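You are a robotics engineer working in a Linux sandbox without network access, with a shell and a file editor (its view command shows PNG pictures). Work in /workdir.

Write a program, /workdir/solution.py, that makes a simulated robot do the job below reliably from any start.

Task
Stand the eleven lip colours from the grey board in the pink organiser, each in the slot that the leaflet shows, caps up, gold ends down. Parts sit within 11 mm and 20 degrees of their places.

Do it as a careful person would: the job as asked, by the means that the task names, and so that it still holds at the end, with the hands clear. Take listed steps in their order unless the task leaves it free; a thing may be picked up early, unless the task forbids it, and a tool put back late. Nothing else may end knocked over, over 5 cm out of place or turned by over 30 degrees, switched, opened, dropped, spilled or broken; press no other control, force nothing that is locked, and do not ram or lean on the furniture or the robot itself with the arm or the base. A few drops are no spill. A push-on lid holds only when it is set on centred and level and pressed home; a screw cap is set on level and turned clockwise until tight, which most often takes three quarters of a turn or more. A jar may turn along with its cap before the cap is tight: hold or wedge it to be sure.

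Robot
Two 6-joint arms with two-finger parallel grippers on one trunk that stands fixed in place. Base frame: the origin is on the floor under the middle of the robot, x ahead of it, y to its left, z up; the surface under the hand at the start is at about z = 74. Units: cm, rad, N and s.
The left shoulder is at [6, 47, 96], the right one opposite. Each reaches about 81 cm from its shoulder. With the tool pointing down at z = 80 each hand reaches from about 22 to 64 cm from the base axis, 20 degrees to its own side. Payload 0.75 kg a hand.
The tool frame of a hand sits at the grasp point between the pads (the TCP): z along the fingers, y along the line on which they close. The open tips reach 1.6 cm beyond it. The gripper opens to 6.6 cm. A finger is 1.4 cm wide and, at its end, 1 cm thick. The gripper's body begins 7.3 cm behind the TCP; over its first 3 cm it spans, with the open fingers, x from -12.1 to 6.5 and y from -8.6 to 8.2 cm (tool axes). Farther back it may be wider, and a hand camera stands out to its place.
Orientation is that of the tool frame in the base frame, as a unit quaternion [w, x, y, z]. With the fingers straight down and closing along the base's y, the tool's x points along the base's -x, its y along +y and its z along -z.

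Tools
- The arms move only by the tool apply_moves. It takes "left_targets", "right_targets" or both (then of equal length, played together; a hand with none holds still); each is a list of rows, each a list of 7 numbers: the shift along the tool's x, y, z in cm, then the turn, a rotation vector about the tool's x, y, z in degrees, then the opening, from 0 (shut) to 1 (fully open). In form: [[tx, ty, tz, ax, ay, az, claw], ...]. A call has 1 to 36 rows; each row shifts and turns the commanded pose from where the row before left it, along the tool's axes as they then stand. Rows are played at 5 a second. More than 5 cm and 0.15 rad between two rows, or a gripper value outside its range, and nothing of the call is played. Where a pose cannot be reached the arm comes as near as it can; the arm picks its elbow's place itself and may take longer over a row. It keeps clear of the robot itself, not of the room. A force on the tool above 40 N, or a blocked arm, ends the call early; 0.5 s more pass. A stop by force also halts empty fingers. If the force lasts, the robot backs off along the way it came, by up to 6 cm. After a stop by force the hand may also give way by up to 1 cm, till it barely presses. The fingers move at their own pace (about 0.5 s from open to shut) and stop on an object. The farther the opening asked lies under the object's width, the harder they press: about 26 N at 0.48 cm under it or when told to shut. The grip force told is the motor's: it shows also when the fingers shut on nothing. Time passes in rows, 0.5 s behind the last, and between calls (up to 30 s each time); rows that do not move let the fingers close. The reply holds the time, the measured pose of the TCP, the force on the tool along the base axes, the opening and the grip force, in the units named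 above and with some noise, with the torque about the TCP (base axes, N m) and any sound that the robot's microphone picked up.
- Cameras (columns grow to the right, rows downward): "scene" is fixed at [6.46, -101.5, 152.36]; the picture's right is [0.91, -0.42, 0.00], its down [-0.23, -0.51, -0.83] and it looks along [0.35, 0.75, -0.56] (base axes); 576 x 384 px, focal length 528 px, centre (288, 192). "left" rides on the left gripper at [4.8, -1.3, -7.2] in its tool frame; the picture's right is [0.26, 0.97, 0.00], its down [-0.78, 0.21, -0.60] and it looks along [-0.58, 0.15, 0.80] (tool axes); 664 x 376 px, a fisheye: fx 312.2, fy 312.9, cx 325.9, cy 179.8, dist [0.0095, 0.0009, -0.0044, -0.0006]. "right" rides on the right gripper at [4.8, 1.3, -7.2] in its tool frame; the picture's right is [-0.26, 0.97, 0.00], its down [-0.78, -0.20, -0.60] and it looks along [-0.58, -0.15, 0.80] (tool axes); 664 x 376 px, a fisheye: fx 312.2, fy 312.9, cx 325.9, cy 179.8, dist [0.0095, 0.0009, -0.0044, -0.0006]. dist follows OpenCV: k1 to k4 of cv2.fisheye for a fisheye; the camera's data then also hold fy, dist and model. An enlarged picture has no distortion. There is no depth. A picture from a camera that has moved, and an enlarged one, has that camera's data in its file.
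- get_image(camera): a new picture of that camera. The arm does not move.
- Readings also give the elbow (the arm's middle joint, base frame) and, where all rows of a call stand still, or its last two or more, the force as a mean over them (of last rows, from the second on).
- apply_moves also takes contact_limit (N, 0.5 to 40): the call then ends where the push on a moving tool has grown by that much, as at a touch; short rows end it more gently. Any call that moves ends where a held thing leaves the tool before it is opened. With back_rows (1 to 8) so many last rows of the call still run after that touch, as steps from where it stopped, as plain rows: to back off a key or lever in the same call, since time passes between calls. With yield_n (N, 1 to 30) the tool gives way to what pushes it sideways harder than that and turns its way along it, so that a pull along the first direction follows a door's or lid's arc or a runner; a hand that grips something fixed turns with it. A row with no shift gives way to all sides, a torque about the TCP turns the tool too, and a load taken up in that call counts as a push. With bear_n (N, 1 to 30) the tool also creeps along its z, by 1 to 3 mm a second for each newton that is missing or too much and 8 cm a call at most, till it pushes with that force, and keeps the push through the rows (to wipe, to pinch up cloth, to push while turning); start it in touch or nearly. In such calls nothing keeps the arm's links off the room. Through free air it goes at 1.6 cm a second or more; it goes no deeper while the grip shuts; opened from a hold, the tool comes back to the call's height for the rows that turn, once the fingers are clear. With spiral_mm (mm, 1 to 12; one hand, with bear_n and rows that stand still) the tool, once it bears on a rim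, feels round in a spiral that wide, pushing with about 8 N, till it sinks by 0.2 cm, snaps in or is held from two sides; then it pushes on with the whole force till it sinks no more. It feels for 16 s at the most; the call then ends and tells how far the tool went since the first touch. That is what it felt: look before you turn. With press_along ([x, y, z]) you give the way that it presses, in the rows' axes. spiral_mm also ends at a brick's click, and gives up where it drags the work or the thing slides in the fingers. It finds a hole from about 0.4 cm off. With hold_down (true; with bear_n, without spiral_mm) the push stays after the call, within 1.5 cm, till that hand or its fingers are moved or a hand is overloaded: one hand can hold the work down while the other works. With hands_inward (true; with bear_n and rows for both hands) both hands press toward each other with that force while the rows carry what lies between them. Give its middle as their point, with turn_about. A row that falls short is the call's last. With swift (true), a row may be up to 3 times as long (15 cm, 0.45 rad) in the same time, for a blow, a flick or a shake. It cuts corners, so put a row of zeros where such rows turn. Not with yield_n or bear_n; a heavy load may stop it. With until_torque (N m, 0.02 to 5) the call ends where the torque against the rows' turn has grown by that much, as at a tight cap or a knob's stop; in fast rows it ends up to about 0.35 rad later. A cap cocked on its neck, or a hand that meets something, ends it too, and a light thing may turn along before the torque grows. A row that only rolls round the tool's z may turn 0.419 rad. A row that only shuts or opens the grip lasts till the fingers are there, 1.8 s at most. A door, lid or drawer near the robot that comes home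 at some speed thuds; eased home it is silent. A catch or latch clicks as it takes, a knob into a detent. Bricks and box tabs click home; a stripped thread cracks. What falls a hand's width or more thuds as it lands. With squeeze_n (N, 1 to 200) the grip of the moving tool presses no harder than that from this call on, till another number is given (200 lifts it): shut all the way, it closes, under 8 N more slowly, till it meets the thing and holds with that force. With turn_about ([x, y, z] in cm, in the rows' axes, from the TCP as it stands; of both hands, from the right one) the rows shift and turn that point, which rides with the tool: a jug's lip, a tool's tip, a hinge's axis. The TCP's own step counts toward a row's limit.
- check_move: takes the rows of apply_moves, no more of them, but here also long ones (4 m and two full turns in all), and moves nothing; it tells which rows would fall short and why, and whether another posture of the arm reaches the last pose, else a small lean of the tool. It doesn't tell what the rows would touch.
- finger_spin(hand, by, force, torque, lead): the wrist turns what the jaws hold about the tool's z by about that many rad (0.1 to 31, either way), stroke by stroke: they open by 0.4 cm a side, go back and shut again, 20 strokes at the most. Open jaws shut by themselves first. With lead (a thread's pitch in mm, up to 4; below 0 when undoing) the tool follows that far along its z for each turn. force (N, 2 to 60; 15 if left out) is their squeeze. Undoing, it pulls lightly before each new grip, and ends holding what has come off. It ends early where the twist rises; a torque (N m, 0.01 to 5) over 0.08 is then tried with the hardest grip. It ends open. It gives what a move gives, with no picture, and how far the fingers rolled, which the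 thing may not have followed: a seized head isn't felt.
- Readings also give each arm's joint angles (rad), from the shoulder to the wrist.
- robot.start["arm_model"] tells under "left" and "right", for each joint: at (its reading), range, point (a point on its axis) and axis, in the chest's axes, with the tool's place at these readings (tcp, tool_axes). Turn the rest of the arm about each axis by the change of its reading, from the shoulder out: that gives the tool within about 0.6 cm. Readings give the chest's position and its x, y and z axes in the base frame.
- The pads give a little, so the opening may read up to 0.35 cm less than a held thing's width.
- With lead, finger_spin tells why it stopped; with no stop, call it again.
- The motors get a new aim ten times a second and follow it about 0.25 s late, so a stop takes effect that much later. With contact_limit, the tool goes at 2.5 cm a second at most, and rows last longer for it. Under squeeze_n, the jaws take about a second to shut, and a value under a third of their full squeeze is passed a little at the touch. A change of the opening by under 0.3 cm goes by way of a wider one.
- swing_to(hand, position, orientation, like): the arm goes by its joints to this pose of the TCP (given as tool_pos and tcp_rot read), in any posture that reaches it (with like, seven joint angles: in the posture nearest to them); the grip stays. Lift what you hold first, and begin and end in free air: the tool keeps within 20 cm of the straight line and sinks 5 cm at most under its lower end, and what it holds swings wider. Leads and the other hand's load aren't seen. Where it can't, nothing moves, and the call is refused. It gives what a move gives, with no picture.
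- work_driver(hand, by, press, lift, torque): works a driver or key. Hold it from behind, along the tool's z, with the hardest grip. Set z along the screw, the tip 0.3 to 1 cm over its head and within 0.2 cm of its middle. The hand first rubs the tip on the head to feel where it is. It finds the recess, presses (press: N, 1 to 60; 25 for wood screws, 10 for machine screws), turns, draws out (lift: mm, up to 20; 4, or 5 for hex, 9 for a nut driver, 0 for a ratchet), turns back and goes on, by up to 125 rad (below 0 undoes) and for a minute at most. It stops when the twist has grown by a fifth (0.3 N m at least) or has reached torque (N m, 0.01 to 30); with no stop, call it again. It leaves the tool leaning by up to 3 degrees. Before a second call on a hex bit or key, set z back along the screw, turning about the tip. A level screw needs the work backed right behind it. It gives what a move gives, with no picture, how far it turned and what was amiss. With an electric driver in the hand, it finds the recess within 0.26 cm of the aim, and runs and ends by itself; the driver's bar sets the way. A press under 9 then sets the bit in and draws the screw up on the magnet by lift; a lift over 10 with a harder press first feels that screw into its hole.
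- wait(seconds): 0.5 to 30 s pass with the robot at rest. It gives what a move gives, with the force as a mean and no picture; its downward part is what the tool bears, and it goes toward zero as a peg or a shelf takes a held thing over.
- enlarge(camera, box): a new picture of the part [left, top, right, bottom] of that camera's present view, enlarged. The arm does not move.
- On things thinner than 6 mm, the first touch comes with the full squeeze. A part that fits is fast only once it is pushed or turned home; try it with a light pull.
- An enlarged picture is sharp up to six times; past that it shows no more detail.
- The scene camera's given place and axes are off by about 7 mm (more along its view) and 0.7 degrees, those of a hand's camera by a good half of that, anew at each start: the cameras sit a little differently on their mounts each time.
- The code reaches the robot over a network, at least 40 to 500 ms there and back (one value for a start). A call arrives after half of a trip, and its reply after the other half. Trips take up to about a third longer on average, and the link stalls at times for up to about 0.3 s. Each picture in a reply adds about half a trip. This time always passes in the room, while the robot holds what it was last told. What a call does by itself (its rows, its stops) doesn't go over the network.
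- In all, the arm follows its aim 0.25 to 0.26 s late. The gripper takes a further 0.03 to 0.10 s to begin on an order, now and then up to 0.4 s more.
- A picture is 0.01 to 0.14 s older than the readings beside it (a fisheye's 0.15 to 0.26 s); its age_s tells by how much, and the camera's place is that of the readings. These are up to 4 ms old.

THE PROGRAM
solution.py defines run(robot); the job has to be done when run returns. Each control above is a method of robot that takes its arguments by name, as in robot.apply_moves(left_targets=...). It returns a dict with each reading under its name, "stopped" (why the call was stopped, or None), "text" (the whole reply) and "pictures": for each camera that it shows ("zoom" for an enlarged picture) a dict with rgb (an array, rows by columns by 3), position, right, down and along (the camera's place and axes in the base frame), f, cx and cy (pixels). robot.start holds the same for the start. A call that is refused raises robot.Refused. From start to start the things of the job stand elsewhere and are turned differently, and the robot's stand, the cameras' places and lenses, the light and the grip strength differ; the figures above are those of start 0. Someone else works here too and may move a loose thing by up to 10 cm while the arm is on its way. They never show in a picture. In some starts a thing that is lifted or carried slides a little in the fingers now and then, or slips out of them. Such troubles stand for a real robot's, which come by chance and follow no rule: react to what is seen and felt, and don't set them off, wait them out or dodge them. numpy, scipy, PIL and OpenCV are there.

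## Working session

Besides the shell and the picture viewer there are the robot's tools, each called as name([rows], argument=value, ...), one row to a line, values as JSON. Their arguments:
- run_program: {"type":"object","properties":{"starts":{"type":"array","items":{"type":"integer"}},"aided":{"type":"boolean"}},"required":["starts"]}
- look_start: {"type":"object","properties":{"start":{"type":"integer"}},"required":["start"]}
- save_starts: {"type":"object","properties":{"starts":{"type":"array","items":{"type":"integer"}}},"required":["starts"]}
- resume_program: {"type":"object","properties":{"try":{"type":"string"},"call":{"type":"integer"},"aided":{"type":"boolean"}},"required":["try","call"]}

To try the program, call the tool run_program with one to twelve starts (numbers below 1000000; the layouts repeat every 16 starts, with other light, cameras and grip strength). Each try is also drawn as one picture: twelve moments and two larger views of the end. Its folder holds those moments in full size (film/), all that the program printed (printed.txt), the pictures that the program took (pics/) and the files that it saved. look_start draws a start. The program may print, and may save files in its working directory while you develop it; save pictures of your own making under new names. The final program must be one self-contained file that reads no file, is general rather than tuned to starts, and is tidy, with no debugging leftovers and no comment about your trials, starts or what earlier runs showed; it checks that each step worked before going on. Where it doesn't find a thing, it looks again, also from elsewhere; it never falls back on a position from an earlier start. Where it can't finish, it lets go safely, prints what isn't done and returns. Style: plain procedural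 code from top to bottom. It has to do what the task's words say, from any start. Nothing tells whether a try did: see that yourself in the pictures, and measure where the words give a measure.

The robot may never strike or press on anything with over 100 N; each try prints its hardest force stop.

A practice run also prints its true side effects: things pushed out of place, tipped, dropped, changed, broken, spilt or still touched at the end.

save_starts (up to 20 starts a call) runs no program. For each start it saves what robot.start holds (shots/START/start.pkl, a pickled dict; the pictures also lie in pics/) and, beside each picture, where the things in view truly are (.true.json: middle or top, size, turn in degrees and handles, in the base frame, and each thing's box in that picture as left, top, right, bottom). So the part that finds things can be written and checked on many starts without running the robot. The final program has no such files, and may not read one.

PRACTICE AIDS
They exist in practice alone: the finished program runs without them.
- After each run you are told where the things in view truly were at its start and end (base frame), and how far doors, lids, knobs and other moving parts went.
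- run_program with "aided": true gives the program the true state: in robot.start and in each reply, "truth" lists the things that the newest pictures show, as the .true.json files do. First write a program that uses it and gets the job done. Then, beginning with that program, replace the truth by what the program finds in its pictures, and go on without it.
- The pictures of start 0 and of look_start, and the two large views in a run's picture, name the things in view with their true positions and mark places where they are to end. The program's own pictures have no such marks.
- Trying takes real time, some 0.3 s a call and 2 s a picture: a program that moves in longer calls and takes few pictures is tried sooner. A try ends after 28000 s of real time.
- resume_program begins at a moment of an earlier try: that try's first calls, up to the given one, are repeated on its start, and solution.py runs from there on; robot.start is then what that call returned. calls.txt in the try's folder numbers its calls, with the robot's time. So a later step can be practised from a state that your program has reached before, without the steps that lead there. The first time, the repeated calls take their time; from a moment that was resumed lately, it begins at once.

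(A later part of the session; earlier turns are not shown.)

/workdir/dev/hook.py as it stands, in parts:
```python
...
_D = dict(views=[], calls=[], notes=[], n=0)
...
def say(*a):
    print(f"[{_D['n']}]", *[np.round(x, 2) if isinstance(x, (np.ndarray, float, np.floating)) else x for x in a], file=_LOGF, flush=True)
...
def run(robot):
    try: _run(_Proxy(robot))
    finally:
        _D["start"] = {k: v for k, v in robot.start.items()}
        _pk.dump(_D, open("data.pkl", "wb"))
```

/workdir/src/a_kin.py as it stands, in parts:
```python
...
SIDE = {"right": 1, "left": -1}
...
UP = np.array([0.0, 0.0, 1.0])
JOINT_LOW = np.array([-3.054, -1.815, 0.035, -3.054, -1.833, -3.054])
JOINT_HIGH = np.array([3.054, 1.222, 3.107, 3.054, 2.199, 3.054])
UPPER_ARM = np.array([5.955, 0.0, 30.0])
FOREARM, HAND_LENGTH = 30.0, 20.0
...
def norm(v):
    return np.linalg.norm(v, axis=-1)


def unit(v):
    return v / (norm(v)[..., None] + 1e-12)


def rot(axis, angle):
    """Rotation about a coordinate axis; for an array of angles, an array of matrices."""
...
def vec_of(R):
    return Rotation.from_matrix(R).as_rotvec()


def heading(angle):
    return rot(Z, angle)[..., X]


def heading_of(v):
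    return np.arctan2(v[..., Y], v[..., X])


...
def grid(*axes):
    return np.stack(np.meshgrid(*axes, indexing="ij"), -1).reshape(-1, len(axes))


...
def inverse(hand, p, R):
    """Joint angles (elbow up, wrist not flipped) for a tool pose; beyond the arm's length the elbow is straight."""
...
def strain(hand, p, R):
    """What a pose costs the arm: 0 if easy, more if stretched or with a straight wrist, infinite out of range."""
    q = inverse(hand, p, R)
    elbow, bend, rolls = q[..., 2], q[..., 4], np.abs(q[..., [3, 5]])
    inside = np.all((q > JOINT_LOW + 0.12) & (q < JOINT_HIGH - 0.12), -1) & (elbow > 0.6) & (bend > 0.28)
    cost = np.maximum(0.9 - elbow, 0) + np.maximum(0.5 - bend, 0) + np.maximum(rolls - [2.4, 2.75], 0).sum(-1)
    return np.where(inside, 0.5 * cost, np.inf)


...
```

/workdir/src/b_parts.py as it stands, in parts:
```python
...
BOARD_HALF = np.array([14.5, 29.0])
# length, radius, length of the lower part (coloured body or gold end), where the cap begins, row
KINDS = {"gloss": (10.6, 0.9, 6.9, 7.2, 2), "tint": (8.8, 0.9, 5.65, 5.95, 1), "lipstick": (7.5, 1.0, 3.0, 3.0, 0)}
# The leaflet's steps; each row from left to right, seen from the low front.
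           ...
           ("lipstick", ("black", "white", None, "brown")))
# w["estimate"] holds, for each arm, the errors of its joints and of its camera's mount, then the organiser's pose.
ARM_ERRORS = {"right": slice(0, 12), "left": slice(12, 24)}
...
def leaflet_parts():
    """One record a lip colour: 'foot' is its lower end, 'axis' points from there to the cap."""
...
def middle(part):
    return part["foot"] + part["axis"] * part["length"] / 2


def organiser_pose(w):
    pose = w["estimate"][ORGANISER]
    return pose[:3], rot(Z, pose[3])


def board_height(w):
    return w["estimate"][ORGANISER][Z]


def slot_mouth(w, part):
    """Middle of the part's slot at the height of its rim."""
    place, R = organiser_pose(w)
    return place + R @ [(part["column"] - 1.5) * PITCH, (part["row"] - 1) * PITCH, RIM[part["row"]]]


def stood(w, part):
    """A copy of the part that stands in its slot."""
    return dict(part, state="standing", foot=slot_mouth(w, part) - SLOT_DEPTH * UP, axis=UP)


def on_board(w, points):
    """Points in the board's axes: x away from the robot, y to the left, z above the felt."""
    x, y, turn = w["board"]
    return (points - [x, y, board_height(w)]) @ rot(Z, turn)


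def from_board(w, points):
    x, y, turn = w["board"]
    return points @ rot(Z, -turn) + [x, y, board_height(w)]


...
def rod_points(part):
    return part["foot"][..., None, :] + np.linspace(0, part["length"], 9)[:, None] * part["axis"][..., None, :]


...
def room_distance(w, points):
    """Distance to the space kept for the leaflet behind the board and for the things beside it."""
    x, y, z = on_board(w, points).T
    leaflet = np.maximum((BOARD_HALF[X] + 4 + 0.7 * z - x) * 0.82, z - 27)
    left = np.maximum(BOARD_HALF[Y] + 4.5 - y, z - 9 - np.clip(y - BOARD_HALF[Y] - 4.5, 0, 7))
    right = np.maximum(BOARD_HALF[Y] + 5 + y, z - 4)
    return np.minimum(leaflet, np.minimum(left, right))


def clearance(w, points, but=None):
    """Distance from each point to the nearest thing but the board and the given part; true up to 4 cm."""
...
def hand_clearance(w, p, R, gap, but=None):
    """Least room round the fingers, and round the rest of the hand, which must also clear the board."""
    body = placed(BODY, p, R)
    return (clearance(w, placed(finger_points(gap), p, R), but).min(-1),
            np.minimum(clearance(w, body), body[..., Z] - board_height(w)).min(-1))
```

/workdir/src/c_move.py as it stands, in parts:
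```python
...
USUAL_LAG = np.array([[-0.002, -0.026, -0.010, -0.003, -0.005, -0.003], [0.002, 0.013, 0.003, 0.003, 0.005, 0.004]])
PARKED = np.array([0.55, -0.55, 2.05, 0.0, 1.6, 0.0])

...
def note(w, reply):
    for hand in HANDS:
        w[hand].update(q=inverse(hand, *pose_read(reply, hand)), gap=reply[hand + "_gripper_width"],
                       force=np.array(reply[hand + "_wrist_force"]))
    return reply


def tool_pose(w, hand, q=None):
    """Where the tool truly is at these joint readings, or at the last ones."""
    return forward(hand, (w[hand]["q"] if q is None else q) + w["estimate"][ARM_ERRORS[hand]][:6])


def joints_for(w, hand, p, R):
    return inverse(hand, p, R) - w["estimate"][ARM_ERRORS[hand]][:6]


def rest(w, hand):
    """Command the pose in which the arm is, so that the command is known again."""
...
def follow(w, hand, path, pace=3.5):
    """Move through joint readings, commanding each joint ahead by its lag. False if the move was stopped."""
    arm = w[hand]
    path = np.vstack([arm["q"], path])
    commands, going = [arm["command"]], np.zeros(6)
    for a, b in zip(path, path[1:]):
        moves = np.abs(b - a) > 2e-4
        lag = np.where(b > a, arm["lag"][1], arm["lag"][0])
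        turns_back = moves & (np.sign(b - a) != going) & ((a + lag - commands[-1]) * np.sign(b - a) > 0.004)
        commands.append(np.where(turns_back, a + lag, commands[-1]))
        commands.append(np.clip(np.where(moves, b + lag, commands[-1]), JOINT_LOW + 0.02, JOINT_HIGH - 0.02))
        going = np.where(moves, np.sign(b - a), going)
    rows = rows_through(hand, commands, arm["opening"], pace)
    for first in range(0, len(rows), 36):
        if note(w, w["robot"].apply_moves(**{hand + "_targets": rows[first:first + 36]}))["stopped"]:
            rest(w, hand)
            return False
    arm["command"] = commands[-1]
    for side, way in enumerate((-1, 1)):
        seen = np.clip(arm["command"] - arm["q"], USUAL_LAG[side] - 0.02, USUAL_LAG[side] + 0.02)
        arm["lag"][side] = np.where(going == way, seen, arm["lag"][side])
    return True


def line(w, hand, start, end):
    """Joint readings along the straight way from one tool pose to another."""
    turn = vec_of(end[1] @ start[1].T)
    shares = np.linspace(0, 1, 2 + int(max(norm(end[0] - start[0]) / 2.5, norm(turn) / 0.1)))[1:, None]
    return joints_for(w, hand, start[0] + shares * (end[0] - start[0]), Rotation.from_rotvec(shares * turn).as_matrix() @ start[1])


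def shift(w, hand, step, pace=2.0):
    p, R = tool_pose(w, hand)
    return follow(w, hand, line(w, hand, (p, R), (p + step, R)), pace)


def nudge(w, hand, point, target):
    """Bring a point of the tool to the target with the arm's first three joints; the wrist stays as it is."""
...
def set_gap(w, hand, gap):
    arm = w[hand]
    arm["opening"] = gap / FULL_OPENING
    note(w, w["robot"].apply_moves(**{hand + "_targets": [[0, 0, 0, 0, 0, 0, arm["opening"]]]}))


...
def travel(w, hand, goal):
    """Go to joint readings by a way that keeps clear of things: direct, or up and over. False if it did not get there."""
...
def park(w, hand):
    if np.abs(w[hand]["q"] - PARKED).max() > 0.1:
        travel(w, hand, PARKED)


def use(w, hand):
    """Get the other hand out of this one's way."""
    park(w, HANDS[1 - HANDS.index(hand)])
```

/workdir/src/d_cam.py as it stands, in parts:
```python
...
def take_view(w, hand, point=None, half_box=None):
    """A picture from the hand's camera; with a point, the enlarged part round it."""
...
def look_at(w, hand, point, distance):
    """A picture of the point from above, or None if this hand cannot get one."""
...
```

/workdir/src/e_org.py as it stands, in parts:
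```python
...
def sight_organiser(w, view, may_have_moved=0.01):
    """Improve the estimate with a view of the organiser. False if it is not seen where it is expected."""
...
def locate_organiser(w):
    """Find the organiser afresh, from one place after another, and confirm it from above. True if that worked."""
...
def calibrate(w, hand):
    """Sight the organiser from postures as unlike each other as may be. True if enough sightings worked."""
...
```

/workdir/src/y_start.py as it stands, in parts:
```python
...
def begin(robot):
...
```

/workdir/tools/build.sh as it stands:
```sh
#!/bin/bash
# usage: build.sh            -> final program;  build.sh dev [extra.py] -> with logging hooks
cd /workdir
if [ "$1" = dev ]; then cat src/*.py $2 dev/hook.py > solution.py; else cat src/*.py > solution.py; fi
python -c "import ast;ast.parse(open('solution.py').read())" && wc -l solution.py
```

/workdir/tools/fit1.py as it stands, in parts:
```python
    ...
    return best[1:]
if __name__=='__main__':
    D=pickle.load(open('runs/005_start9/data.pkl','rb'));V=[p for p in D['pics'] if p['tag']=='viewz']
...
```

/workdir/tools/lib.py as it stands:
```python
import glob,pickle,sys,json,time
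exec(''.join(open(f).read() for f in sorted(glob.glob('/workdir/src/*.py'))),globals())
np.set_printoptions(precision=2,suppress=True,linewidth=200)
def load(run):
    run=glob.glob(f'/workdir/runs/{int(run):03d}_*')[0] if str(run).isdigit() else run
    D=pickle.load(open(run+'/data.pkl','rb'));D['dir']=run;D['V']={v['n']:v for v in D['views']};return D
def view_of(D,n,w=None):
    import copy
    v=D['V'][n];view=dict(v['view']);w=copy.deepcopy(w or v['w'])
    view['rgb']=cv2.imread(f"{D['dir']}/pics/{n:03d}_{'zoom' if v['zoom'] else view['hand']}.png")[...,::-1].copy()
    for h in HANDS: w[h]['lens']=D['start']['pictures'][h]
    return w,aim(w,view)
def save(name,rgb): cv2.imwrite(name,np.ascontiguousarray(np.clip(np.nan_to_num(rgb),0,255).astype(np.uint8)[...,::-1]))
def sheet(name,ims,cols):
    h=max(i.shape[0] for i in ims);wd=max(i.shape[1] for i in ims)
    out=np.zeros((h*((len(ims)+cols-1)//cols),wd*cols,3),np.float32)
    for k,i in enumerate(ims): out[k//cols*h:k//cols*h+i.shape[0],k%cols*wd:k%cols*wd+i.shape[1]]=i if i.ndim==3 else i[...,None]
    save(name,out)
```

View /tmp/m.png

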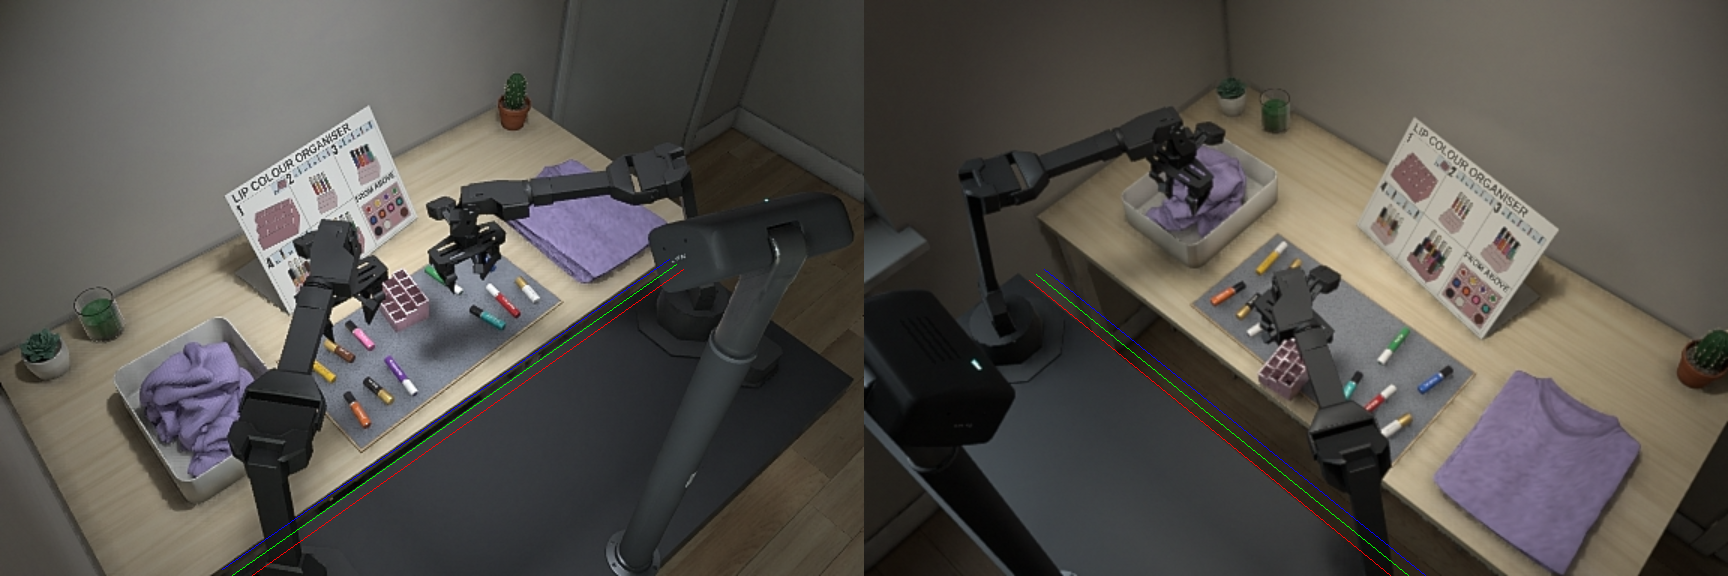

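```bash
cd /workdir
python - <<'E'
import re
s=open('src/b_parts.py').read()
s=s.replace('''    """Distance to the space kept for the leaflet behind the board and for the things beside it."""
''','''    """Distance to the robot's platform, and to the space kept for the leaflet behind the board and the things beside it."""
    platform = np.maximum(points[:, X] - 17.5, points[:, Z] - 84.3)
''').replace("return np.minimum(leaflet, np.minimum(left, right))","return np.min([platform, leaflet, left, right], 0)")
open('src/b_parts.py','w').write(s)
s=open('src/c_move.py').read()
s=s.replace('''        if note(w, w["robot"].apply_moves(**{hand + "_targets": rows[first:first + 36]}))["stopped"]:
''','''        reply = note(w, w["robot"].apply_moves(**{hand + "_targets": rows[first:first + 36]}))
        if reply["stopped"] or "out of reach" in reply["text"] or np.abs(arm["q"] - path[-1]).max() > 0.15 > len(rows) - first - 36:
''').replace(" or np.abs(arm[\"q\"] - path[-1]).max() > 0.15 > len(rows) - first - 36","")
s=s.replace('''    arm["command"] = commands[-1]
''','''    if np.abs(arm["q"] - path[-1]).max() > 0.12:
        rest(w, hand)
        return False
    arm["command"] = commands[-1]
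''').replace('USUAL_LAG[side] - 0.02, USUAL_LAG[side] + 0.02','USUAL_LAG[side] - LAG_SPREAD, USUAL_LAG[side] + LAG_SPREAD')
s=s.replace('PARKED =','LAG_SPREAD = np.array([0.012, 0.035, 0.025, 0.015, 0.015, 0.015])\nPARKED =')
open('src/c_move.py','w').write(s)
s=open('dev/hook.py').read()
s=s.replace('''            snd =''','''            if "out of reach" in out.get("text", ""): say("SHORT", [l for l in out["text"].split("\\n") if "out of reach" in l])
            snd =''')
open('dev/hook.py','w').write(s)
E
cat > src/g_plan.py <<'E'


# ---------------------------------------------------------------- planning
SLANTS = np.radians([45, 55, 65, 75])  # between the fingers and a part that is held by its cap
GRIP_BELOW_TOP = 1.25
PICK_GAP = 3.4
TIP_ROOM = 0.25  # between the fingertips and the board
LIFT = 4.5
GOOD = 0.45  # a merit with which a move is safe enough; merits are 1 at best, and below 0 if something is in the way


def make_grasp(hand, part, offset, way, slant):
    """A grip on a lying part, so far from its middle, with the tool's pose in axes that have the cap toward x.

    The fingers lean from the cap's end (way 1) or the foot's (way -1), and the camera is on that side."""
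    x = np.array([way * np.sin(slant), 0, -np.cos(slant)])
    z = np.array([-way * np.cos(slant), 0, -np.sin(slant)])
    height = 1.6 * np.sin(slant) + 0.55 * abs(np.cos(slant)) + TIP_ROOM - part["radius"]
    p, R = np.array([offset, 0, 0]) - z * height / np.sin(slant), np.column_stack([x, np.cross(z, x), z])
    return dict(hand=hand, p=p, R=R, slant=slant, held=dict(part, foot=([-part["length"] / 2, 0, 0] - p) @ R, axis=R[X]))


def grasp_pose(grasp, centre, turn):
    return centre + rot(Z, turn) @ grasp["p"], rot(Z, turn) @ grasp["R"]


def pick_merits(w, part, grasp, centres, turns):
    """How good the grasp is, for the part lying at each of these places."""
    hand, (p, R) = grasp["hand"], grasp_pose(grasp, centres, turns)
    merits = -np.maximum(strain(hand, p, R), strain(hand, p + LIFT * UP, R))
    able = np.isfinite(merits)
    fingers, body = hand_clearance(w, p[able], R[able], PICK_GAP, part)
    merits[able] += np.minimum(1, np.minimum((fingers - 0.05) / 0.7, (body - 0.3) / 1.1))
    return merits


def merit_here(w, part, grasp):
    return pick_merits(w, part, grasp, middle(part)[None], heading_of(part["axis"])[None])[0]


def insertion_pose(w, held, bearing, lean, depth):
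    """Tool pose that holds the part so deep in its slot, leaning to the front, with the fingers pointing to the bearing.

    The bearing is counted from the organiser's back."""
    _, O = organiser_pose(w)
    ahead = unit(UP - held["axis"] * held["axis"][Z])
    R = O @ rot(X, lean) @ rot(Z, bearing + np.pi / 2) @ np.array([ahead, np.cross(held["axis"], ahead), held["axis"]])
    foot = slot_mouth(w, held) + O @ [0, np.tan(lean) * (depth - 0.65), -depth]
    return foot - R @ held["foot"], R


def plan_insertion(w, hand, held):
    """Best way to bring a part held like this into its slot: merit, bearing, lean and depth."""
    if held["kind"] == "tint":  # square: its faces must stay along the slot's walls
        sides, twists = grid([0, -90, 90], [0, -8, 8]).T
    else:
        sides, twists = np.arange(-180, 180, 10), 0
    bearings = np.radians(sides + twists)
    best = dict(merit=-np.inf)
    for lean, depth, cost in ((0, 1.6, 0), (0, 1.1, 0.15), (6, 1.3, 0.2), (-6, 1.3, 0.2), (11, 1.3, 0.35)):
        if lean < 0 and held["row"] < 2:
            continue
        p, R = insertion_pose(w, held, bearings, np.radians(lean), depth)
        fingers, body = hand_clearance(w, p, R, 2 * held["radius"] + 0.4, held)
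        merits = np.minimum(1, np.minimum((fingers + 0.3) / 0.7, (body - 0.2) / 1.2)) - cost - np.abs(twists) / 80 - np.abs(sides) / 3000
        merits -= np.max([strain(hand, p + step, R) for step in (0, (depth + 4) * UP, entry_step(w, held, 1), entry_step(w, held, -1))], 0)
        if merits.max() > best["merit"]:
            best = dict(merit=merits.max(), bearing=bearings[merits.argmax()], lean=np.radians(lean), depth=depth)
    return best


def entry_step(w, part, side):
    """From the slot to the place before it (side 1) or behind it (side -1) from which the part is brought in."""
    return organiser_pose(w)[1] @ [0, -2.5 * side if side > 0 or part["row"] == 2 else 0, 3.5]


def cap_grasps(w, part):
    """Grips on the cap that let the part go into its slot, each with the merit of that."""
    grasps = [make_grasp(hand, part, part["length"] / 2 - GRIP_BELOW_TOP, 1, slant) for hand in HANDS for slant in SLANTS]
    for grasp in grasps:
        grasp["merit"] = plan_insertion(w, grasp["hand"], grasp["held"])["merit"] - 0.2 * abs(grasp["slant"] - np.radians(58))
    return [grasp for grasp in grasps if grasp["merit"] > -np.inf]


def carry_grasps(part):
    """Grips that serve to lay the part elsewhere."""
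    reach = part["length"] / 2 - 1.8
    return [dict(make_grasp(hand, part, offset, way, slant), merit=1 - 0.03 * abs(offset) - 0.12 * abs(slant - np.radians(85)))
            for hand in HANDS for offset in (0, -reach, reach) for way in (1, -1) for slant in np.radians([45, 60, 75, 90, 105, 120])]


def free_places(w, part):
    """Middles and headings at which the part can lie on free felt, and what each costs."""
    x, y, turns = grid(np.arange(-12, 12.1, 2), np.arange(-26, 26.1, 2), np.radians(np.arange(0, 360, 15))).T
    centres = from_board(w, np.column_stack([x, y, np.full(len(x), part["radius"])]))
    rods = rod_points(dict(part, foot=centres - heading(turns) * part["length"] / 2, axis=heading(turns)))
    edge = (BOARD_HALF - np.abs(on_board(w, rods)[..., :2])).min((1, 2))
    room = clearance(w, rods, part).min(1)
    cost = 0.002 * norm(centres - middle(part)) + 0.06 * np.maximum(4 - room, 0) + 0.05 * np.maximum(5 - edge, 0)
    free = (edge > 2) & (room > 2.3)
    return centres[free], turns[free], cost[free]


def plan_move(w, part, later=None):
    """The next move for a part: merit, grasp and, unless it goes into its slot now, the place to lay it.

    With a later state of the world the part is only laid down, at a place where it can be taken then."""
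    finals = cap_grasps(later or w, part)
    if not finals:
        return dict(merit=-np.inf)
    direct = [dict(merit=-np.inf)]
    for grasp in [] if later else finals:
        pick = merit_here(w, part, grasp)
        direct.append(dict(merit=min(pick, grasp["merit"]) + 0.1 * (pick + grasp["merit"] - 2), grasp=grasp, place=None))
    best = max(direct, key=lambda move: move["merit"])
    ceiling = max(grasp["merit"] for grasp in finals)
    if best["merit"] > min(0.6, ceiling - 0.25):
        return best

    # Work back from the slot: what is the part worth at each place, with one more laying allowed in each round?
    centres, turns, cost = free_places(w, part)
    if not len(cost):
        return best
    worth = np.max([np.minimum(pick_merits(later or w, part, grasp, centres, turns), grasp["merit"]) for grasp in finals], 0)
    grasps = carry_grasps(part)
    here = np.array([min(merit_here(w, part, grasp), grasp["merit"]) for grasp in grasps])
    laying = np.array([np.minimum(pick_merits(later or w, part, grasp, centres, turns), grasp["merit"]) for grasp in grasps])
    for _ in range(3):
        onward = np.minimum(laying, worth) - cost + 0.05 * (np.maximum(laying, -9) + np.maximum(worth, -9) - 2)
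        merits = np.minimum(here, onward.max(1)) + 0.05 * (np.maximum(here, -9) - 1) - 0.08
        g = merits.argmax()
        if merits[g] > best["merit"]:
            best = dict(merit=merits[g], grasp=grasps[g], place=(centres[onward[g].argmax()], turns[onward[g].argmax()]))
        worth = np.maximum(worth, np.minimum(laying, onward.max(1, keepdims=True)).max(0) - 0.12)
    return best


def with_standing(w, parts):
    names = [part["name"] for part in parts]
    return dict(w, parts=[stood(w, part) if part["name"] in names else part for part in w["parts"]])


def row_order(w, parts):
    """The parts of one row from the left or from the right, whichever leaves the fingers more room."""
    def merit(order):
        merits = [max([-9] + [grasp["merit"] for grasp in cap_grasps(with_standing(w, order[:i]), part)]) for i, part in enumerate(order)]
        return min(merits) + np.mean(merits)

    return max(parts, parts[::-1], key=merit)


def shut_in(w, later, part):
    """Is the part easy to take now, but no longer in that later state?"""
    now, then = (max(merit_here(world, part, grasp) for grasp in carry_grasps(part)) for world in (w, later))
    return then < min(GOOD, now - 0.2)
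E
cat > tools/offplan.py <<'E'
import sys;sys.path.insert(0,'/workdir/tools')
from lib import *
def true_name(p):
    c,k=p['name'].split();return c+(' lipstick' if k=='lipstick' else ' lip '+k)
def truth_world(T):
    w=dict(parts=leaflet_parts(),estimate=np.zeros(28))
    o=T['pink stepped organiser'];w['estimate'][24:28]=[*o['centre'][:2],74.8,np.radians(o['yaw'])]
    b=T['grey felt board'];w['board']=np.array([*b['centre'][:2],np.radians(b['yaw']+90)])
    for p in w['parts']:
        t=T[true_name(p)]
        p['axis']=heading(np.radians(t['yaw']+90));p['foot']=np.array(t['centre'])-p['axis']*p['length']/2;p['state']='lying'
    return w
def things_of(s):
    T={'brown lipstick':dict(centre=[58.7,16.6,75.8],yaw=100)}
    for c in('scene','left','right'):
        for t in json.load(open(f'/workdir/shots/{s%16}/pics/000_{c}.true.json'))['things']: T[t['name']]=t
    return T
def lay(part,m):
    c,t=m['place'];part.update(axis=heading(t),foot=c-heading(t)*part['length']/2);return f" {m['grasp']['hand'][0]}{m['merit']:.1f}>"
if __name__=='__main__':
  for s in map(int,sys.argv[1:]):
    w=truth_world(things_of(s));out=[];t0=time.time();n=0
    for row in(2,1,0):
      for part in row_order(w,[p for p in w['parts'] if p['row']==row]):
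        later=with_standing(w,[part])
        for o in w['parts']:
            if o is not part and o['state']=='lying' and shut_in(w,later,o):
                m=plan_move(w,o,with_standing(w,[p for p in w['parts'] if p['row']>o['row'] or p is part]))
                out.append('EARLY '+o['name'][:3]+(lay(o,m) if 'place' in m else ' NONE'));n+=1
        txt=part['name'][:3]+'['
        for k in range(4):
            m=plan_move(w,part)
            if 'grasp' not in m: txt+='NONE';break
            if m['place'] is None:
                g=m['grasp'];pl=plan_insertion(w,g['hand'],g['held'])
                txt+=f" {g['hand'][0].upper()}{m['merit']:.1f} s{np.degrees(g['slant']):.0f} b{np.degrees(pl['bearing']):.0f} l{np.degrees(pl['lean']):.0f} d{pl['depth']}";break
            txt+=lay(part,m);n+=1
        out.append(txt.replace('[ ','[')+']');part.update(stood(w,part))
    print(s,f'{time.time()-t0:.0f}s n={n}',' '.join(out).replace(' l0','').replace(' d1.6','').replace('0.','.'),flush=True)
E
(OMP_NUM_THREADS=1 python tools/offplan.py 0 1 2 3 4 5 6 7 > /tmp/o1 2>&1 & OMP_NUM_THREADS=1 python tools/offplan.py 8 9 10 11 12 13 14 15 > /tmp/o2 2>&1; wait); cat /tmp/o1 /tmp/o2
```

```text
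0 65s n=3 red[R1.0 s55 b70] yel[l.8> R1.0 s55 b60] pur[R1.0 s55 b50] gre[R.9 s65 b40] tea[R.7 s55 b90 l6 d1.3] pin[l.5> L.6 s55 b0 l11 d1.3] ora[L.4 s65 b-8 l6 d1.3] blu[r.5> L.6 s55 b0 l11 d1.3] bla[L.7 s65 b60 l6 d1.3] whi[R.7 s65 b70 l6 d1.3] bro[L1.0 s55 b-10]
1 89s n=6 red[R1.0 s55 b0] yel[l.7> R1.0 s55 b40] pur[r.8> R1.0 s55 b40] gre[R.9 s75 b50] blu[R1.0 s65 b0] ora[l.4> R.6 s45 b0 l11 d1.3] pin[l.5> R.6 s55 b0 l11 d1.3] tea[R.6 s55 b0 l11 d1.3] bla[l.9> R1.0 s55 b0] whi[R.8 s55 b40] bro[l.9> R1.0 s55 b0]
2 61s n=6 gre[R1.0 s65 b20] pur[R1.0 s55 b-40] yel[l.4> r.7> R1.0 s55 b-40] red[R1.0 s55 b-40] tea[R.8 s65 b8] pin[l-1.3> R.5 s45 b90 l11 d1.3] ora[L.4 s75 b-82 l11 d1.3] blu[r.6> R.7 s55 b-90 l6 d1.3] bla[l.9> R1.0 s55 b-30] whi[R.8 s55 b40] bro[l.8> R1.0 s55 b20]
3 69s n=5 gre[R1.0 s65 b-20] pur[L1.0 s55 b-100] yel[l.8> R1.0 s55 b-70] red[R1.0 s55 b-70] tea[R.9 s65 b-8] pin[l.5> R.6 s55 b0 l11 d1.3] ora[l.5> R.6 s55 b0 l11 d1.3] blu[R.7 s75 b-90 l6 d1.3] bro[l.9> R1.0 s55 b-10] whi[R1.0 s55 b0] bla[l.6> R.7 s55 b-30 l6 d1.3]
4 70s n=7 red[R.9 s65 b-100] yel[l.6> R.9 s55 b120] pur[L1.0 s55 b40] gre[R.9 s55 b130] blu[r.1> L.3 s45 b82 l11 d1.3] ora[L.2 s65 b82 l11 d1.3] pin[l.3> L.4 s55 b8 l11 d1.3] tea[r.4> L.6 s55 b0 l11 d1.3] bla[l.9> L1.0 s55 b30] whi[r.1>.7> L.7 s65 b70 l6 d1.3] bro[L1.0 s55 b10]
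5 82s n=10 gre[R1.0 s55 b-10] pur[L.9 s55 b-110] yel[l.7> R1.0 s55 b-40] red[R.9 s75 b-90] tea[r.8> R.9 s55 b-8] pin[l.5> R.6 s55 b0 l11 d1.3] ora[l.2>.5> R.6 s55 b0 l11 d1.3] blu[r.6> R.7 s65 b-90 l6 d1.3] bro[l.4>.6>.7> R.9 s45 b-10] whi[R1.0 s55 b0] bla[l.6> R.8 s45 b-40 d1.1]
6 62s n=4 red[R.9 s65 b30] yel[l.8> R1.0 s55 b40] pur[R1.0 s55 b40] gre[R.9 s75 b50] blu[r.8> L.9 s45 b0] ora[l.4> R.5 s55 b82 l11 d1.3] pin[l.4> R.5 s55 b90 l11 d1.3] tea[R.5 s75 b82 l6 d1.3] bla[L1.0 s65 b-20] whi[R.8 s55 b40] bro[R1.0 s55 b20]
7 66s n=6 gre[R1.0 s55 b0] pur[L1.0 s55 b-80] yel[l.8> R1.0 s55 b-60] red[R.9 s75 b-50] tea[r.9> R1.0 s55 b0] pin[l.4> R.6 s55 b0 l11 d1.3] ora[L.4 s65 b-90 l11 d1.3] blu[r.7> R.7 s55 b-90 l6 d1.3] bla[l.8> R.9 s45 b10] whi[R.8 s55 b40] bro[l.7> R1.0 s45 b0]
8 91s n=5 gre[R.9 s75 b0] pur[R1.0 s55 b-80] yel[l.8> R1.0 s55 b-80] red[R1.0 s55 b-80] tea[R1.0 s65 b0] pin[l.5> R.6 s55 b0 l11 d1.3] ora[l.5> R.6 s55 b0 l11 d1.3] blu[R.7 s65 b-90 l6 d1.3] bro[l.9> R1.0 s55 b-10] whi[R1.0 s55 b0] bla[l.7> R.8 s55 b-30 l6 d1.3]
9 66s n=4 red[R1.0 s65 b10] yel[l.4> L.7 s75 b-90] EARLY pin r.5> pur[R1.0 s55 b40] gre[R.9 s75 b50] tea[R.9 s65 b0] pin[R.6 s55 b0 l11 d1.3] ora[l.4> R.6 s55 b0 l11 d1.3] blu[R.7 s65 b-90 l6 d1.3] bla[l.9> R1.0 s55 b10] whi[R.8 s55 b40] bro[R1.0 s55 b0]
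10 55s n=5 EARLY pin.2> gre[R.9 s65 b-60] pur[R1.0 s55 b-60] yel[l.7> R1.0 s55 b-50] red[R1.0 s55 b-50] tea[r.6> L.7 s65 b90 l6 d1.3] pin[R.5 s55 b-82 l11 d1.3] ora[l.5> R.6 s55 b-90 l11 d1.3] blu[R.7 s75 b-90 l6 d1.3] bro[L.3 s65 b100 l11 d1.3] whi[R.7 s55 b-70 l6 d1.3] bla[l.6> R.7 s65 b-70 l6 d1.3]
11 59s n=7 red[R.9 s75 b80] yel[l.8> R1.0 s55 b80] pur[L.9 s65 b60] gre[R1.0 s55 b70] blu[r.7> L1.0 s55 b0] ora[l.5> L.6 s55 b0 l11 d1.3] pin[l.5> R.6 s55 b90 l11 d1.3] tea[r.6> R.7 s65 b90 l6 d1.3] bro[L1.0 s55 b0] whi[r.7> L1.0 s45 b0] bla[l.8> L.8 s55 b-40]
12 61s n=4 red[R1.0 s55 b80] yel[l.8> R1.0 s55 b80] pur[R1.0 s55 b70] gre[R.9 s65 b70] tea[R.7 s75 b90 l6 d1.3] pin[l.5> L.6 s55 b0 l11 d1.3] ora[L.4 s55 b8 l11 d1.3] blu[r.2> L.2 s45 b82 l11 d1.3] bla[L1.0 s55 b30] whi[r.6> L.7 s55 b30 l6 d1.3] bro[L1.0 s55 b0]
13 66s n=4 EARLY pur.7> red[R1.0 s65 b10] yel[NONE] pur[L.8 s55 b-80 d1.1] gre[R1.0 s65 b40] tea[R.8 s75 b0 d1.1] pin[NONE] ora[l.5> L.6 s55 b-90 l11 d1.3] blu[r.7> R.7 s55 b-90 l6 d1.3] bla[l.8> R1.0 s55 b10] whi[R.8 s55 b40] bro[L-.7 s45 b-140]
14 74s n=6 EARLY pin.6> red[R1.0 s55 b0] yel[l.3> R1.0 s55 b40] pur[R.8 s75 b100] gre[R1.0 s65 b40] tea[R1.0 s55 b0] pin[l.5> R.6 s55 b0 l11 d1.3] ora[l.5> L.6 s55 b0 l11 d1.3] blu[r.6> L.7 s55 b-90 l6 d1.3] bla[l.9> L1.0 s55 b0] whi[R.8 s55 b40] bro[L1.0 s65 b-10]
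15 86s n=8 gre[R1.0 s55 b0] pur[L1.0 s55 b-70] yel[l.8> R1.0 s55 b-60] red[R1.0 s65 b-50] blu[r.9> R1.0 s55 b0] ora[l.4> L.5 s45 b-90 l11 d1.3] pin[l.5> R.6 s55 b0 l11 d1.3] tea[r.5> R.6 s55 b0 l11 d1.3] bla[l.8> R.9 s45 b10] whi[R.8 s55 b40] bro[l.7>.8> R1.0 s45 b0]
```

```bash
cd /workdir && python - <<'E'
import sys;sys.path.insert(0,'tools')
from offplan import *
w=truth_world(things_of(13));print(w['board'],w['estimate'][24:])
for i in(1,6,10):
    part=w['parts'][i];print(part['name'],middle(part),np.degrees(heading_of(part['axis'])))
    for g in carry_grasps(part):
        p,R=grasp_pose(g,middle(part),heading_of(part['axis']));q=inverse(g['hand'],p,R)
        if q[2]>.25: print('  ',g['hand'],g['p'],np.degrees(g['slant']).round(),q,inverse(g['hand'],p+4.5*UP,R)[[2,4]],merit_here(w,part,g).round(2))
E
```

```text
[53.1  -9.5  -0.02] [43.   -7.9  74.8  -0.37]
yellow gloss [60.7 14.1 75.7] 6.000000000000001
   left [-0.28  0.    1.04] 105.0 [ 0.6   1.19  0.56 -0.18  1.19 -2.39] [0.53 1.28] -inf
   left [-0.58  0.    1.01] 120.0 [ 0.66  1.01  1.   -0.5   0.8  -2.09] [1.   0.87] 1.0
   left [-0.87  0.    0.87] 45.0 [ 0.71  0.97  1.21 -1.05  0.64  1.59] [1.23 0.68] 0.53
   left [-0.58  0.    1.01] 60.0 [ 0.66  1.01  1.   -0.5   0.8   1.05] [1.   0.87] 1.0
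   left [-0.28  0.    1.04] 75.0 [ 0.6   1.19  0.56 -0.18  1.19  0.75] [0.53 1.28] -inf
   left [-3.78  0.    1.04] 105.0 [ 0.64  1.03  0.89 -0.2   1.03 -2.31] [0.88 1.12] 0.99
   left [-4.08  0.    1.01] 120.0 [ 0.7   0.92  1.19 -0.57  0.74 -1.97] [1.19 0.81] 1.0
   left [-4.37  0.    0.87] 45.0 [ 0.76  0.9   1.36 -1.13  0.64  1.74] [1.38 0.68] 0.35
   left [-4.08  0.    1.01] 60.0 [ 0.7   0.92  1.19 -0.57  0.74  1.17] [1.19 0.81] 1.0
   left [-3.78  0.    1.04] 75.0 [ 0.64  1.03  0.89 -0.2   1.03  0.83] [0.88 1.12] 0.99
   left [2.92 0.   1.01] 120.0 [ 0.61  1.14  0.74 -0.43  0.9  -2.21] [0.74 0.97] -inf
   left [2.63 0.   0.87] 45.0 [ 0.67  1.06  1.04 -0.94  0.66  1.43] [1.05 0.7 ] 1.0
   left [2.92 0.   1.01] 60.0 [ 0.61  1.14  0.74 -0.43  0.9   0.93] [0.74 0.97] -inf
pink tint [60.8  2.3 75.7] -3.0000000000000004
   left [-0.87  0.    0.87] 45.0 [ 0.83  1.28  0.57 -0.74  0.83  1.17] [0.61 0.87] -inf
   left [-3.47  0.    0.87] 45.0 [ 0.87  1.16  0.82 -0.84  0.76  1.32] [0.84 0.8 ] -inf
brown lipstick [60.4  8.1 75.8] -170.0
   left [0.77 0.   0.77] 45.0 [ 0.81  1.16  0.82 -0.87  0.88  1.46] [0.84 0.92] -inf
   left [0.53 0.   0.91] 60.0 [ 0.75  1.27  0.47 -0.46  1.11  1.07] [0.47 1.18] -inf
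   left [0.53 0.   0.91] 120.0 [ 0.75  1.27  0.47 -0.46  1.11 -2.07] [0.47 1.18] -inf
   left [-1.18  0.    0.77] 45.0 [ 0.78  1.22  0.69 -0.83  0.9   1.38] [0.72 0.94] -inf
   left [2.72 0.   0.77] 45.0 [ 0.84  1.11  0.92 -0.91  0.86  1.54] [0.95 0.9 ] -inf
   left [2.48 0.   0.91] 60.0 [ 0.77  1.17  0.68 -0.49  1.03  1.15] [0.67 1.1 ] -inf
   left [2.48 0.   0.91] 120.0 [ 0.77  1.17  0.68 -0.49  1.03 -1.99] [0.67 1.1 ] -inf
```

```bash
cd /workdir && python - <<'E'
s=open('src/a_kin.py').read()
s=s.replace('''    inside = np.all((q > JOINT_LOW + 0.12) & (q < JOINT_HIGH - 0.12), -1) & (elbow > 0.6) & (bend > 0.28)
    cost = np.maximum(0.9 - elbow, 0) +''','''    inside = np.all((q > JOINT_LOW + JOINT_MARGIN) & (q < JOINT_HIGH - JOINT_MARGIN), -1) & (elbow > 0.5) & (bend > 0.28)
    cost = np.maximum(0.9 - elbow, 0) + 3 * np.maximum(q[..., 1] - 1.1, 0) +''')
s=s.replace('UPPER_ARM =','JOINT_MARGIN = np.array([0.1, 0.045, 0.5, 0.12, 0.2, 0.12])\nUPPER_ARM =',1).replace(" & (elbow > 0.5) & (bend"," & (bend")
open('src/a_kin.py','w').write(s)
E
python - <<'E'
import sys;sys.path.insert(0,'tools')
from offplan import *
w=truth_world(things_of(13))
w['parts'][0].update(stood(w,w['parts'][0]))
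part=w['parts'][1]
print([(g['hand'],round(np.degrees(g['slant'])),round(g['merit'],2)) for g in cap_grasps(w,part)])
c,t,cost=free_places(w,part);print(len(c),np.unique(c[:,:2].round(),axis=0).tolist())
import cProfile;cProfile.run('m=plan_move(w,part)','/tmp/p');print(m['merit'])
import pstats;pstats.Stats('/tmp/p').sort_stats('tottime').print_stats(5)
E
```

```text
[('right', 45, np.float64(0.94)), ('right', 55, np.float64(0.98)), ('right', 65, np.float64(0.96)), ('right', 75, np.float64(0.92)), ('left', 45, np.float64(0.92)), ('left', 55, np.float64(0.81)), ('left', 65, np.float64(0.71)), ('left', 75, np.float64(0.77))]
606 [[47.0, -29.0], [47.0, -27.0], [47.0, -25.0], [47.0, -1.0], [49.0, -29.0], [49.0, -27.0], [49.0, -25.0], [49.0, -15.0], [49.0, -1.0], [51.0, -31.0], [51.0, -29.0], [51.0, -27.0], [51.0, -17.0], [51.0, -15.0], [51.0, -13.0], [51.0, -11.0], [51.0, -3.0], [51.0, -1.0], [53.0, -27.0], [53.0, -25.0], [53.0, -15.0], [53.0, -13.0], [53.0, -11.0], [53.0, -10.0], [53.0, -8.0], [53.0, -6.0], [53.0, -4.0], [53.0, -2.0], [55.0, -28.0], [55.0, -26.0], [55.0, -16.0], [55.0, -14.0], [55.0, -12.0], [55.0, -10.0], [55.0, -8.0], [55.0, -6.0], [55.0, -4.0], [55.0, -2.0], [57.0, -28.0], [57.0, -26.0], [57.0, -18.0], [57.0, -16.0], [57.0, -14.0], [57.0, -12.0], [57.0, -10.0], [57.0, -8.0], [57.0, -6.0], [57.0, -4.0], [57.0, -2.0], [58.0, 14.0], [59.0, -30.0], [59.0, -28.0], [59.0, -26.0], [59.0, -18.0], [59.0, -16.0], [59.0, -14.0], [59.0, -12.0], [59.0, -10.0], [59.0, -8.0], [59.0, -6.0], [59.0, -4.0], [59.0, -2.0], [59.0, 12.0], [60.0, 14.0], [60.0, 16.0], [61.0, -14.0], [61.0, -12.0], [61.0, -10.0], [61.0, -8.0], [61.0, -6.0], [63.0, -12.0], [63.0, -10.0], [63.0, -8.0], [65.0, -12.0], [65.0, -10.0], [65.0, -8.0]]
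0.2398707482716017
Mon Dec 21 08:46:12 2026    /tmp/p

         348831 function calls in 1.623 seconds

   Ordered by: internal time
   List reduced from 144 to 5 due to restriction <5>

   ncalls  tottime  percall  cumtime  percall filename:lineno(function)
    33014    0.229    0.000    0.229    0.000 {method 'reduce' of 'numpy.ufunc' objects}
     4611    0.212    0.000    0.371    0.000 <string>:246(within)
     4210    0.140    0.000    0.200    0.000 <string>:213(rod_distance)
      480    0.102    0.000    0.188    0.000 <string>:83(inverse)
```

```bash
cd /workdir && cat > dev/t_phys.py <<'E'

def true_part(p):
    c, k = p["name"].split(); return _D["truth"].get(c + (" lipstick" if k == "lipstick" else " lip " + k))

def from_truth(w, only=None):
    o = _D["truth"]["pink stepped organiser"]
    off = np.r_[w["estimate"][24:26] - o["centre"][:2], board_height(w) - 74.8]
    b = _D["truth"]["grey felt board"]; w["board"] = np.array([*b["centre"][:2], np.radians(b["yaw"] + 90)])
    for p in w["parts"]:
        t = true_part(p)
        if t and p["state"] in ("lost", "lying") and (only is None or p is only):
            a = heading(np.radians(t["yaw"] + 90))
            if only is not None and a @ p["axis"] < 0: a = -a
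            p.update(axis=a, foot=np.array(t["centre"]) + off * [.5, .5, 1] - a * p["length"] / 2, state="lying")

def point_error(w, hand, point, target):
    p, R = tool_pose(w, hand)
    return p + R @ point - target

def lower(w, hand, point, target, heights):
    for h in heights:
        nudge(w, hand, point, target + h * UP); say("  lower", h, point_error(w, hand, point, target + h * UP), w[hand]["force"])

def pick(w, part, grasp):
    hand = grasp["hand"]; use(w, hand); set_gap(w, hand, PICK_GAP)
    p, R = grasp_pose(grasp, middle(part), heading_of(part["axis"]))
    travel(w, hand, joints_for(w, hand, p + LIFT * UP, R))
    take_view(w, hand); say("pregrasp", part["name"]); from_truth(w, part)
    p, R = grasp_pose(grasp, middle(part), heading_of(part["axis"]))
    follow(w, hand, line(w, hand, tool_pose(w, hand), (p + 1.6 * UP, R)), 2)
    say("  above", point_error(w, hand, np.zeros(3), p + 1.6 * UP), np.degrees(vec_of(tool_pose(w, hand)[1] @ R.T)))
    lower(w, hand, np.zeros(3), p, (0.6, 0))
    set_gap(w, hand, 0); say("gap", w[hand]["gap"])
    p, R = tool_pose(w, hand)
    w[hand]["held"] = dict(part, foot=(part["foot"] - p) @ R * [1, 0, 1], axis=unit(part["axis"] @ R * [1, 0, 1])); part["state"] = "held"
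    take_view(w, hand); say("closed")
    shift(w, hand, LIFT * UP)

def lay(w, part, grasp, place):
    hand = grasp["hand"]
    p, R = grasp_pose(grasp, *place)
    travel(w, hand, joints_for(w, hand, p + LIFT * UP, R))
    take_view(w, hand); say("prelay")
    follow(w, hand, line(w, hand, tool_pose(w, hand), (p + 1.6 * UP, R)), 2)
    lower(w, hand, np.zeros(3), p, (0.6, 0.05))
    set_gap(w, hand, PICK_GAP); w[hand]["held"] = None
    part.update(state="lying", axis=heading(place[1]), foot=place[0] - heading(place[1]) * part["length"] / 2)
    shift(w, hand, LIFT * UP); take_view(w, hand); say("laid", place[0], np.degrees(place[1]), true_part(part))

def insert(w, part, hand):
    held = w[hand]["held"]
    plan = plan_insertion(w, hand, held); say("plan", plan)
    pose = lambda: insertion_pose(w, held, plan["bearing"], plan["lean"], plan["depth"])
    p, R = pose()
    travel(w, hand, joints_for(w, hand, p + entry_step(w, part, 1 if np.cos(plan["bearing"]) > -0.1 else -1), R))
    say("entry", sight_organiser(w, take_view(w, hand), 0.1), true_part(part))
    p, R = pose()
    follow(w, hand, line(w, hand, tool_pose(w, hand), (p + (plan["depth"] + 1.3) * UP, R)), 2)
    tp, tR = tool_pose(w, hand)
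    v = take_view(w, hand, tp + tR @ held["foot"], 110)
    say("hover", sight_organiser(w, take_view(w, hand), 0.05), true_part(part), "foot", tp + tR @ held["foot"])
    p, R = pose(); target = p + R @ held["foot"]
    lower(w, hand, held["foot"], target, (plan["depth"] + 0.6, plan["depth"] + 0.2, plan["depth"] / 2, 0))
    take_view(w, hand); say("in", true_part(part))
    set_gap(w, hand, w[hand]["gap"] + 0.7); w[hand]["held"] = None
    part.update(stood(w, part))
    shift(w, hand, 4 * UP)
    say("after", sight_organiser(w, take_view(w, hand), 0.1), true_part(part), "slot", slot_mouth(w, part))

def run(robot):
    w = begin(robot)
    use(w, "right")
    ok = locate_organiser(w); say("located", ok)
    if not ok: return
    for hand in HANDS:
        calibrate(w, hand)
        s = SIDE[hand]
        for x, y in ((47, -4 - 12 * s), (40, -4 - 22 * s), (54, -4 - 22 * s)):
            v = look_at(w, hand, np.array([x, y, 75.7]), 29)
            say("survey", hand, x, y, v is not None)
    from_truth(w)
    for row in (2, 1, 0):
        for part in row_order(w, [p for p in w["parts"] if p["row"] == row]):
            for k in range(4):
                m = plan_move(w, part)
                say("move", part["name"], float(m["merit"]), "grasp" in m and (m["grasp"]["hand"], np.degrees(m["grasp"]["slant"])), m.get("place"))
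                if m["merit"] < -0.2: break
                pick(w, part, m["grasp"])
                if m["place"] is None:
                    insert(w, part, m["grasp"]["hand"]); break
                lay(w, part, m["grasp"], m["place"])
    for hand in HANDS: park(w, hand)
E
tools/build.sh dev dev/t_phys.py
```

```text
1036 solution.py
```

run_program(starts=[3], aided=true)

```text
start 3: the program ran to its end; ended at 768 s after 400 calls; force stops 0; side effects: none; picture: runs/009_start3/film.png
truly, at the start (base frame, cm): pink stepped organiser middle [53.2, -1.9, 77.7], turned 1.0 degrees; red lip gloss middle [38.0, -17.5, 75.7], turned -96.0 degrees; yellow lip gloss middle [50.8, 24.4, 75.7], turned -83.0 degrees; purple lip gloss middle [37.3, 12.7, 75.7], turned 82.0 degrees; green lip gloss middle [51.2, -11.6, 75.7], turned 95.0 degrees; blue lip tint middle [50.7, -23.2, 75.7], turned -100.0 degrees; orange lip tint middle [36.8, 24.5, 75.7], turned -100.0 degrees; pink lip tint middle [51.3, 12.6, 75.7], turned -92.0 degrees; teal lip tint middle [36.8, -11.5, 75.7], turned -79.0 degrees; black lipstick middle [37.4, 18.5, 75.8], turned -85.0 degrees; white lipstick middle [36.5, -23.8, 75.8], turned 78.0 degrees; brown lipstick middle [50.6, 18.4, 75.8], turned 101.0 degrees; grey felt board middle [43.9, 0.5, 74.4], turned -90.0 degrees; lilac t-shirt middle [54.8, 49.8, 78.8]; white washing basket middle [52.5, 49.0, 78.5], turned 180.0 degrees; organiser leaflet middle [74.9, 8.4, 87.3], turned -101.0 degrees
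truly, at the end (base frame, cm): pink stepped organiser middle [53.3, -1.9, 77.7], turned 1.0 degrees; red lip gloss middle [49.2, 0.8, 82.9], turned -72.0 degrees; yellow lip gloss middle [45.7, 22.0, 75.7], turned -65.0 degrees; purple lip gloss middle [54.4, 0.8, 82.9], turned -97.0 degrees; green lip gloss middle [57.2, 0.9, 82.9], turned -17.0 degrees; blue lip tint middle [49.4, -1.9, 80.8], turned -95.0 degrees; orange lip tint middle [52.0, -1.6, 80.8], turned 1.0 degrees; pink lip tint middle [54.4, -1.7, 80.8], turned 1.0 degrees; teal lip tint middle [61.3, -12.7, 75.0], turned -163.0 degrees; black lipstick middle [49.2, -4.5, 78.9], turned 11.0 degrees; white lipstick middle [51.8, -4.6, 78.9], turned 0.0 degrees; brown lipstick middle [57.3, -4.6, 78.9], turned -10.0 degrees; folded lilac t-shirt middle [46.9, -48.4, 76.9], turned -89.0 degrees; folded lilac t-shirt middle [48.6, -47.9, 74.9], turned -91.0 degrees; white washing basket middle [52.5, 49.0, 78.5], turned 180.0 degrees; lilac t-shirt middle [54.8, 49.8, 78.8]
```

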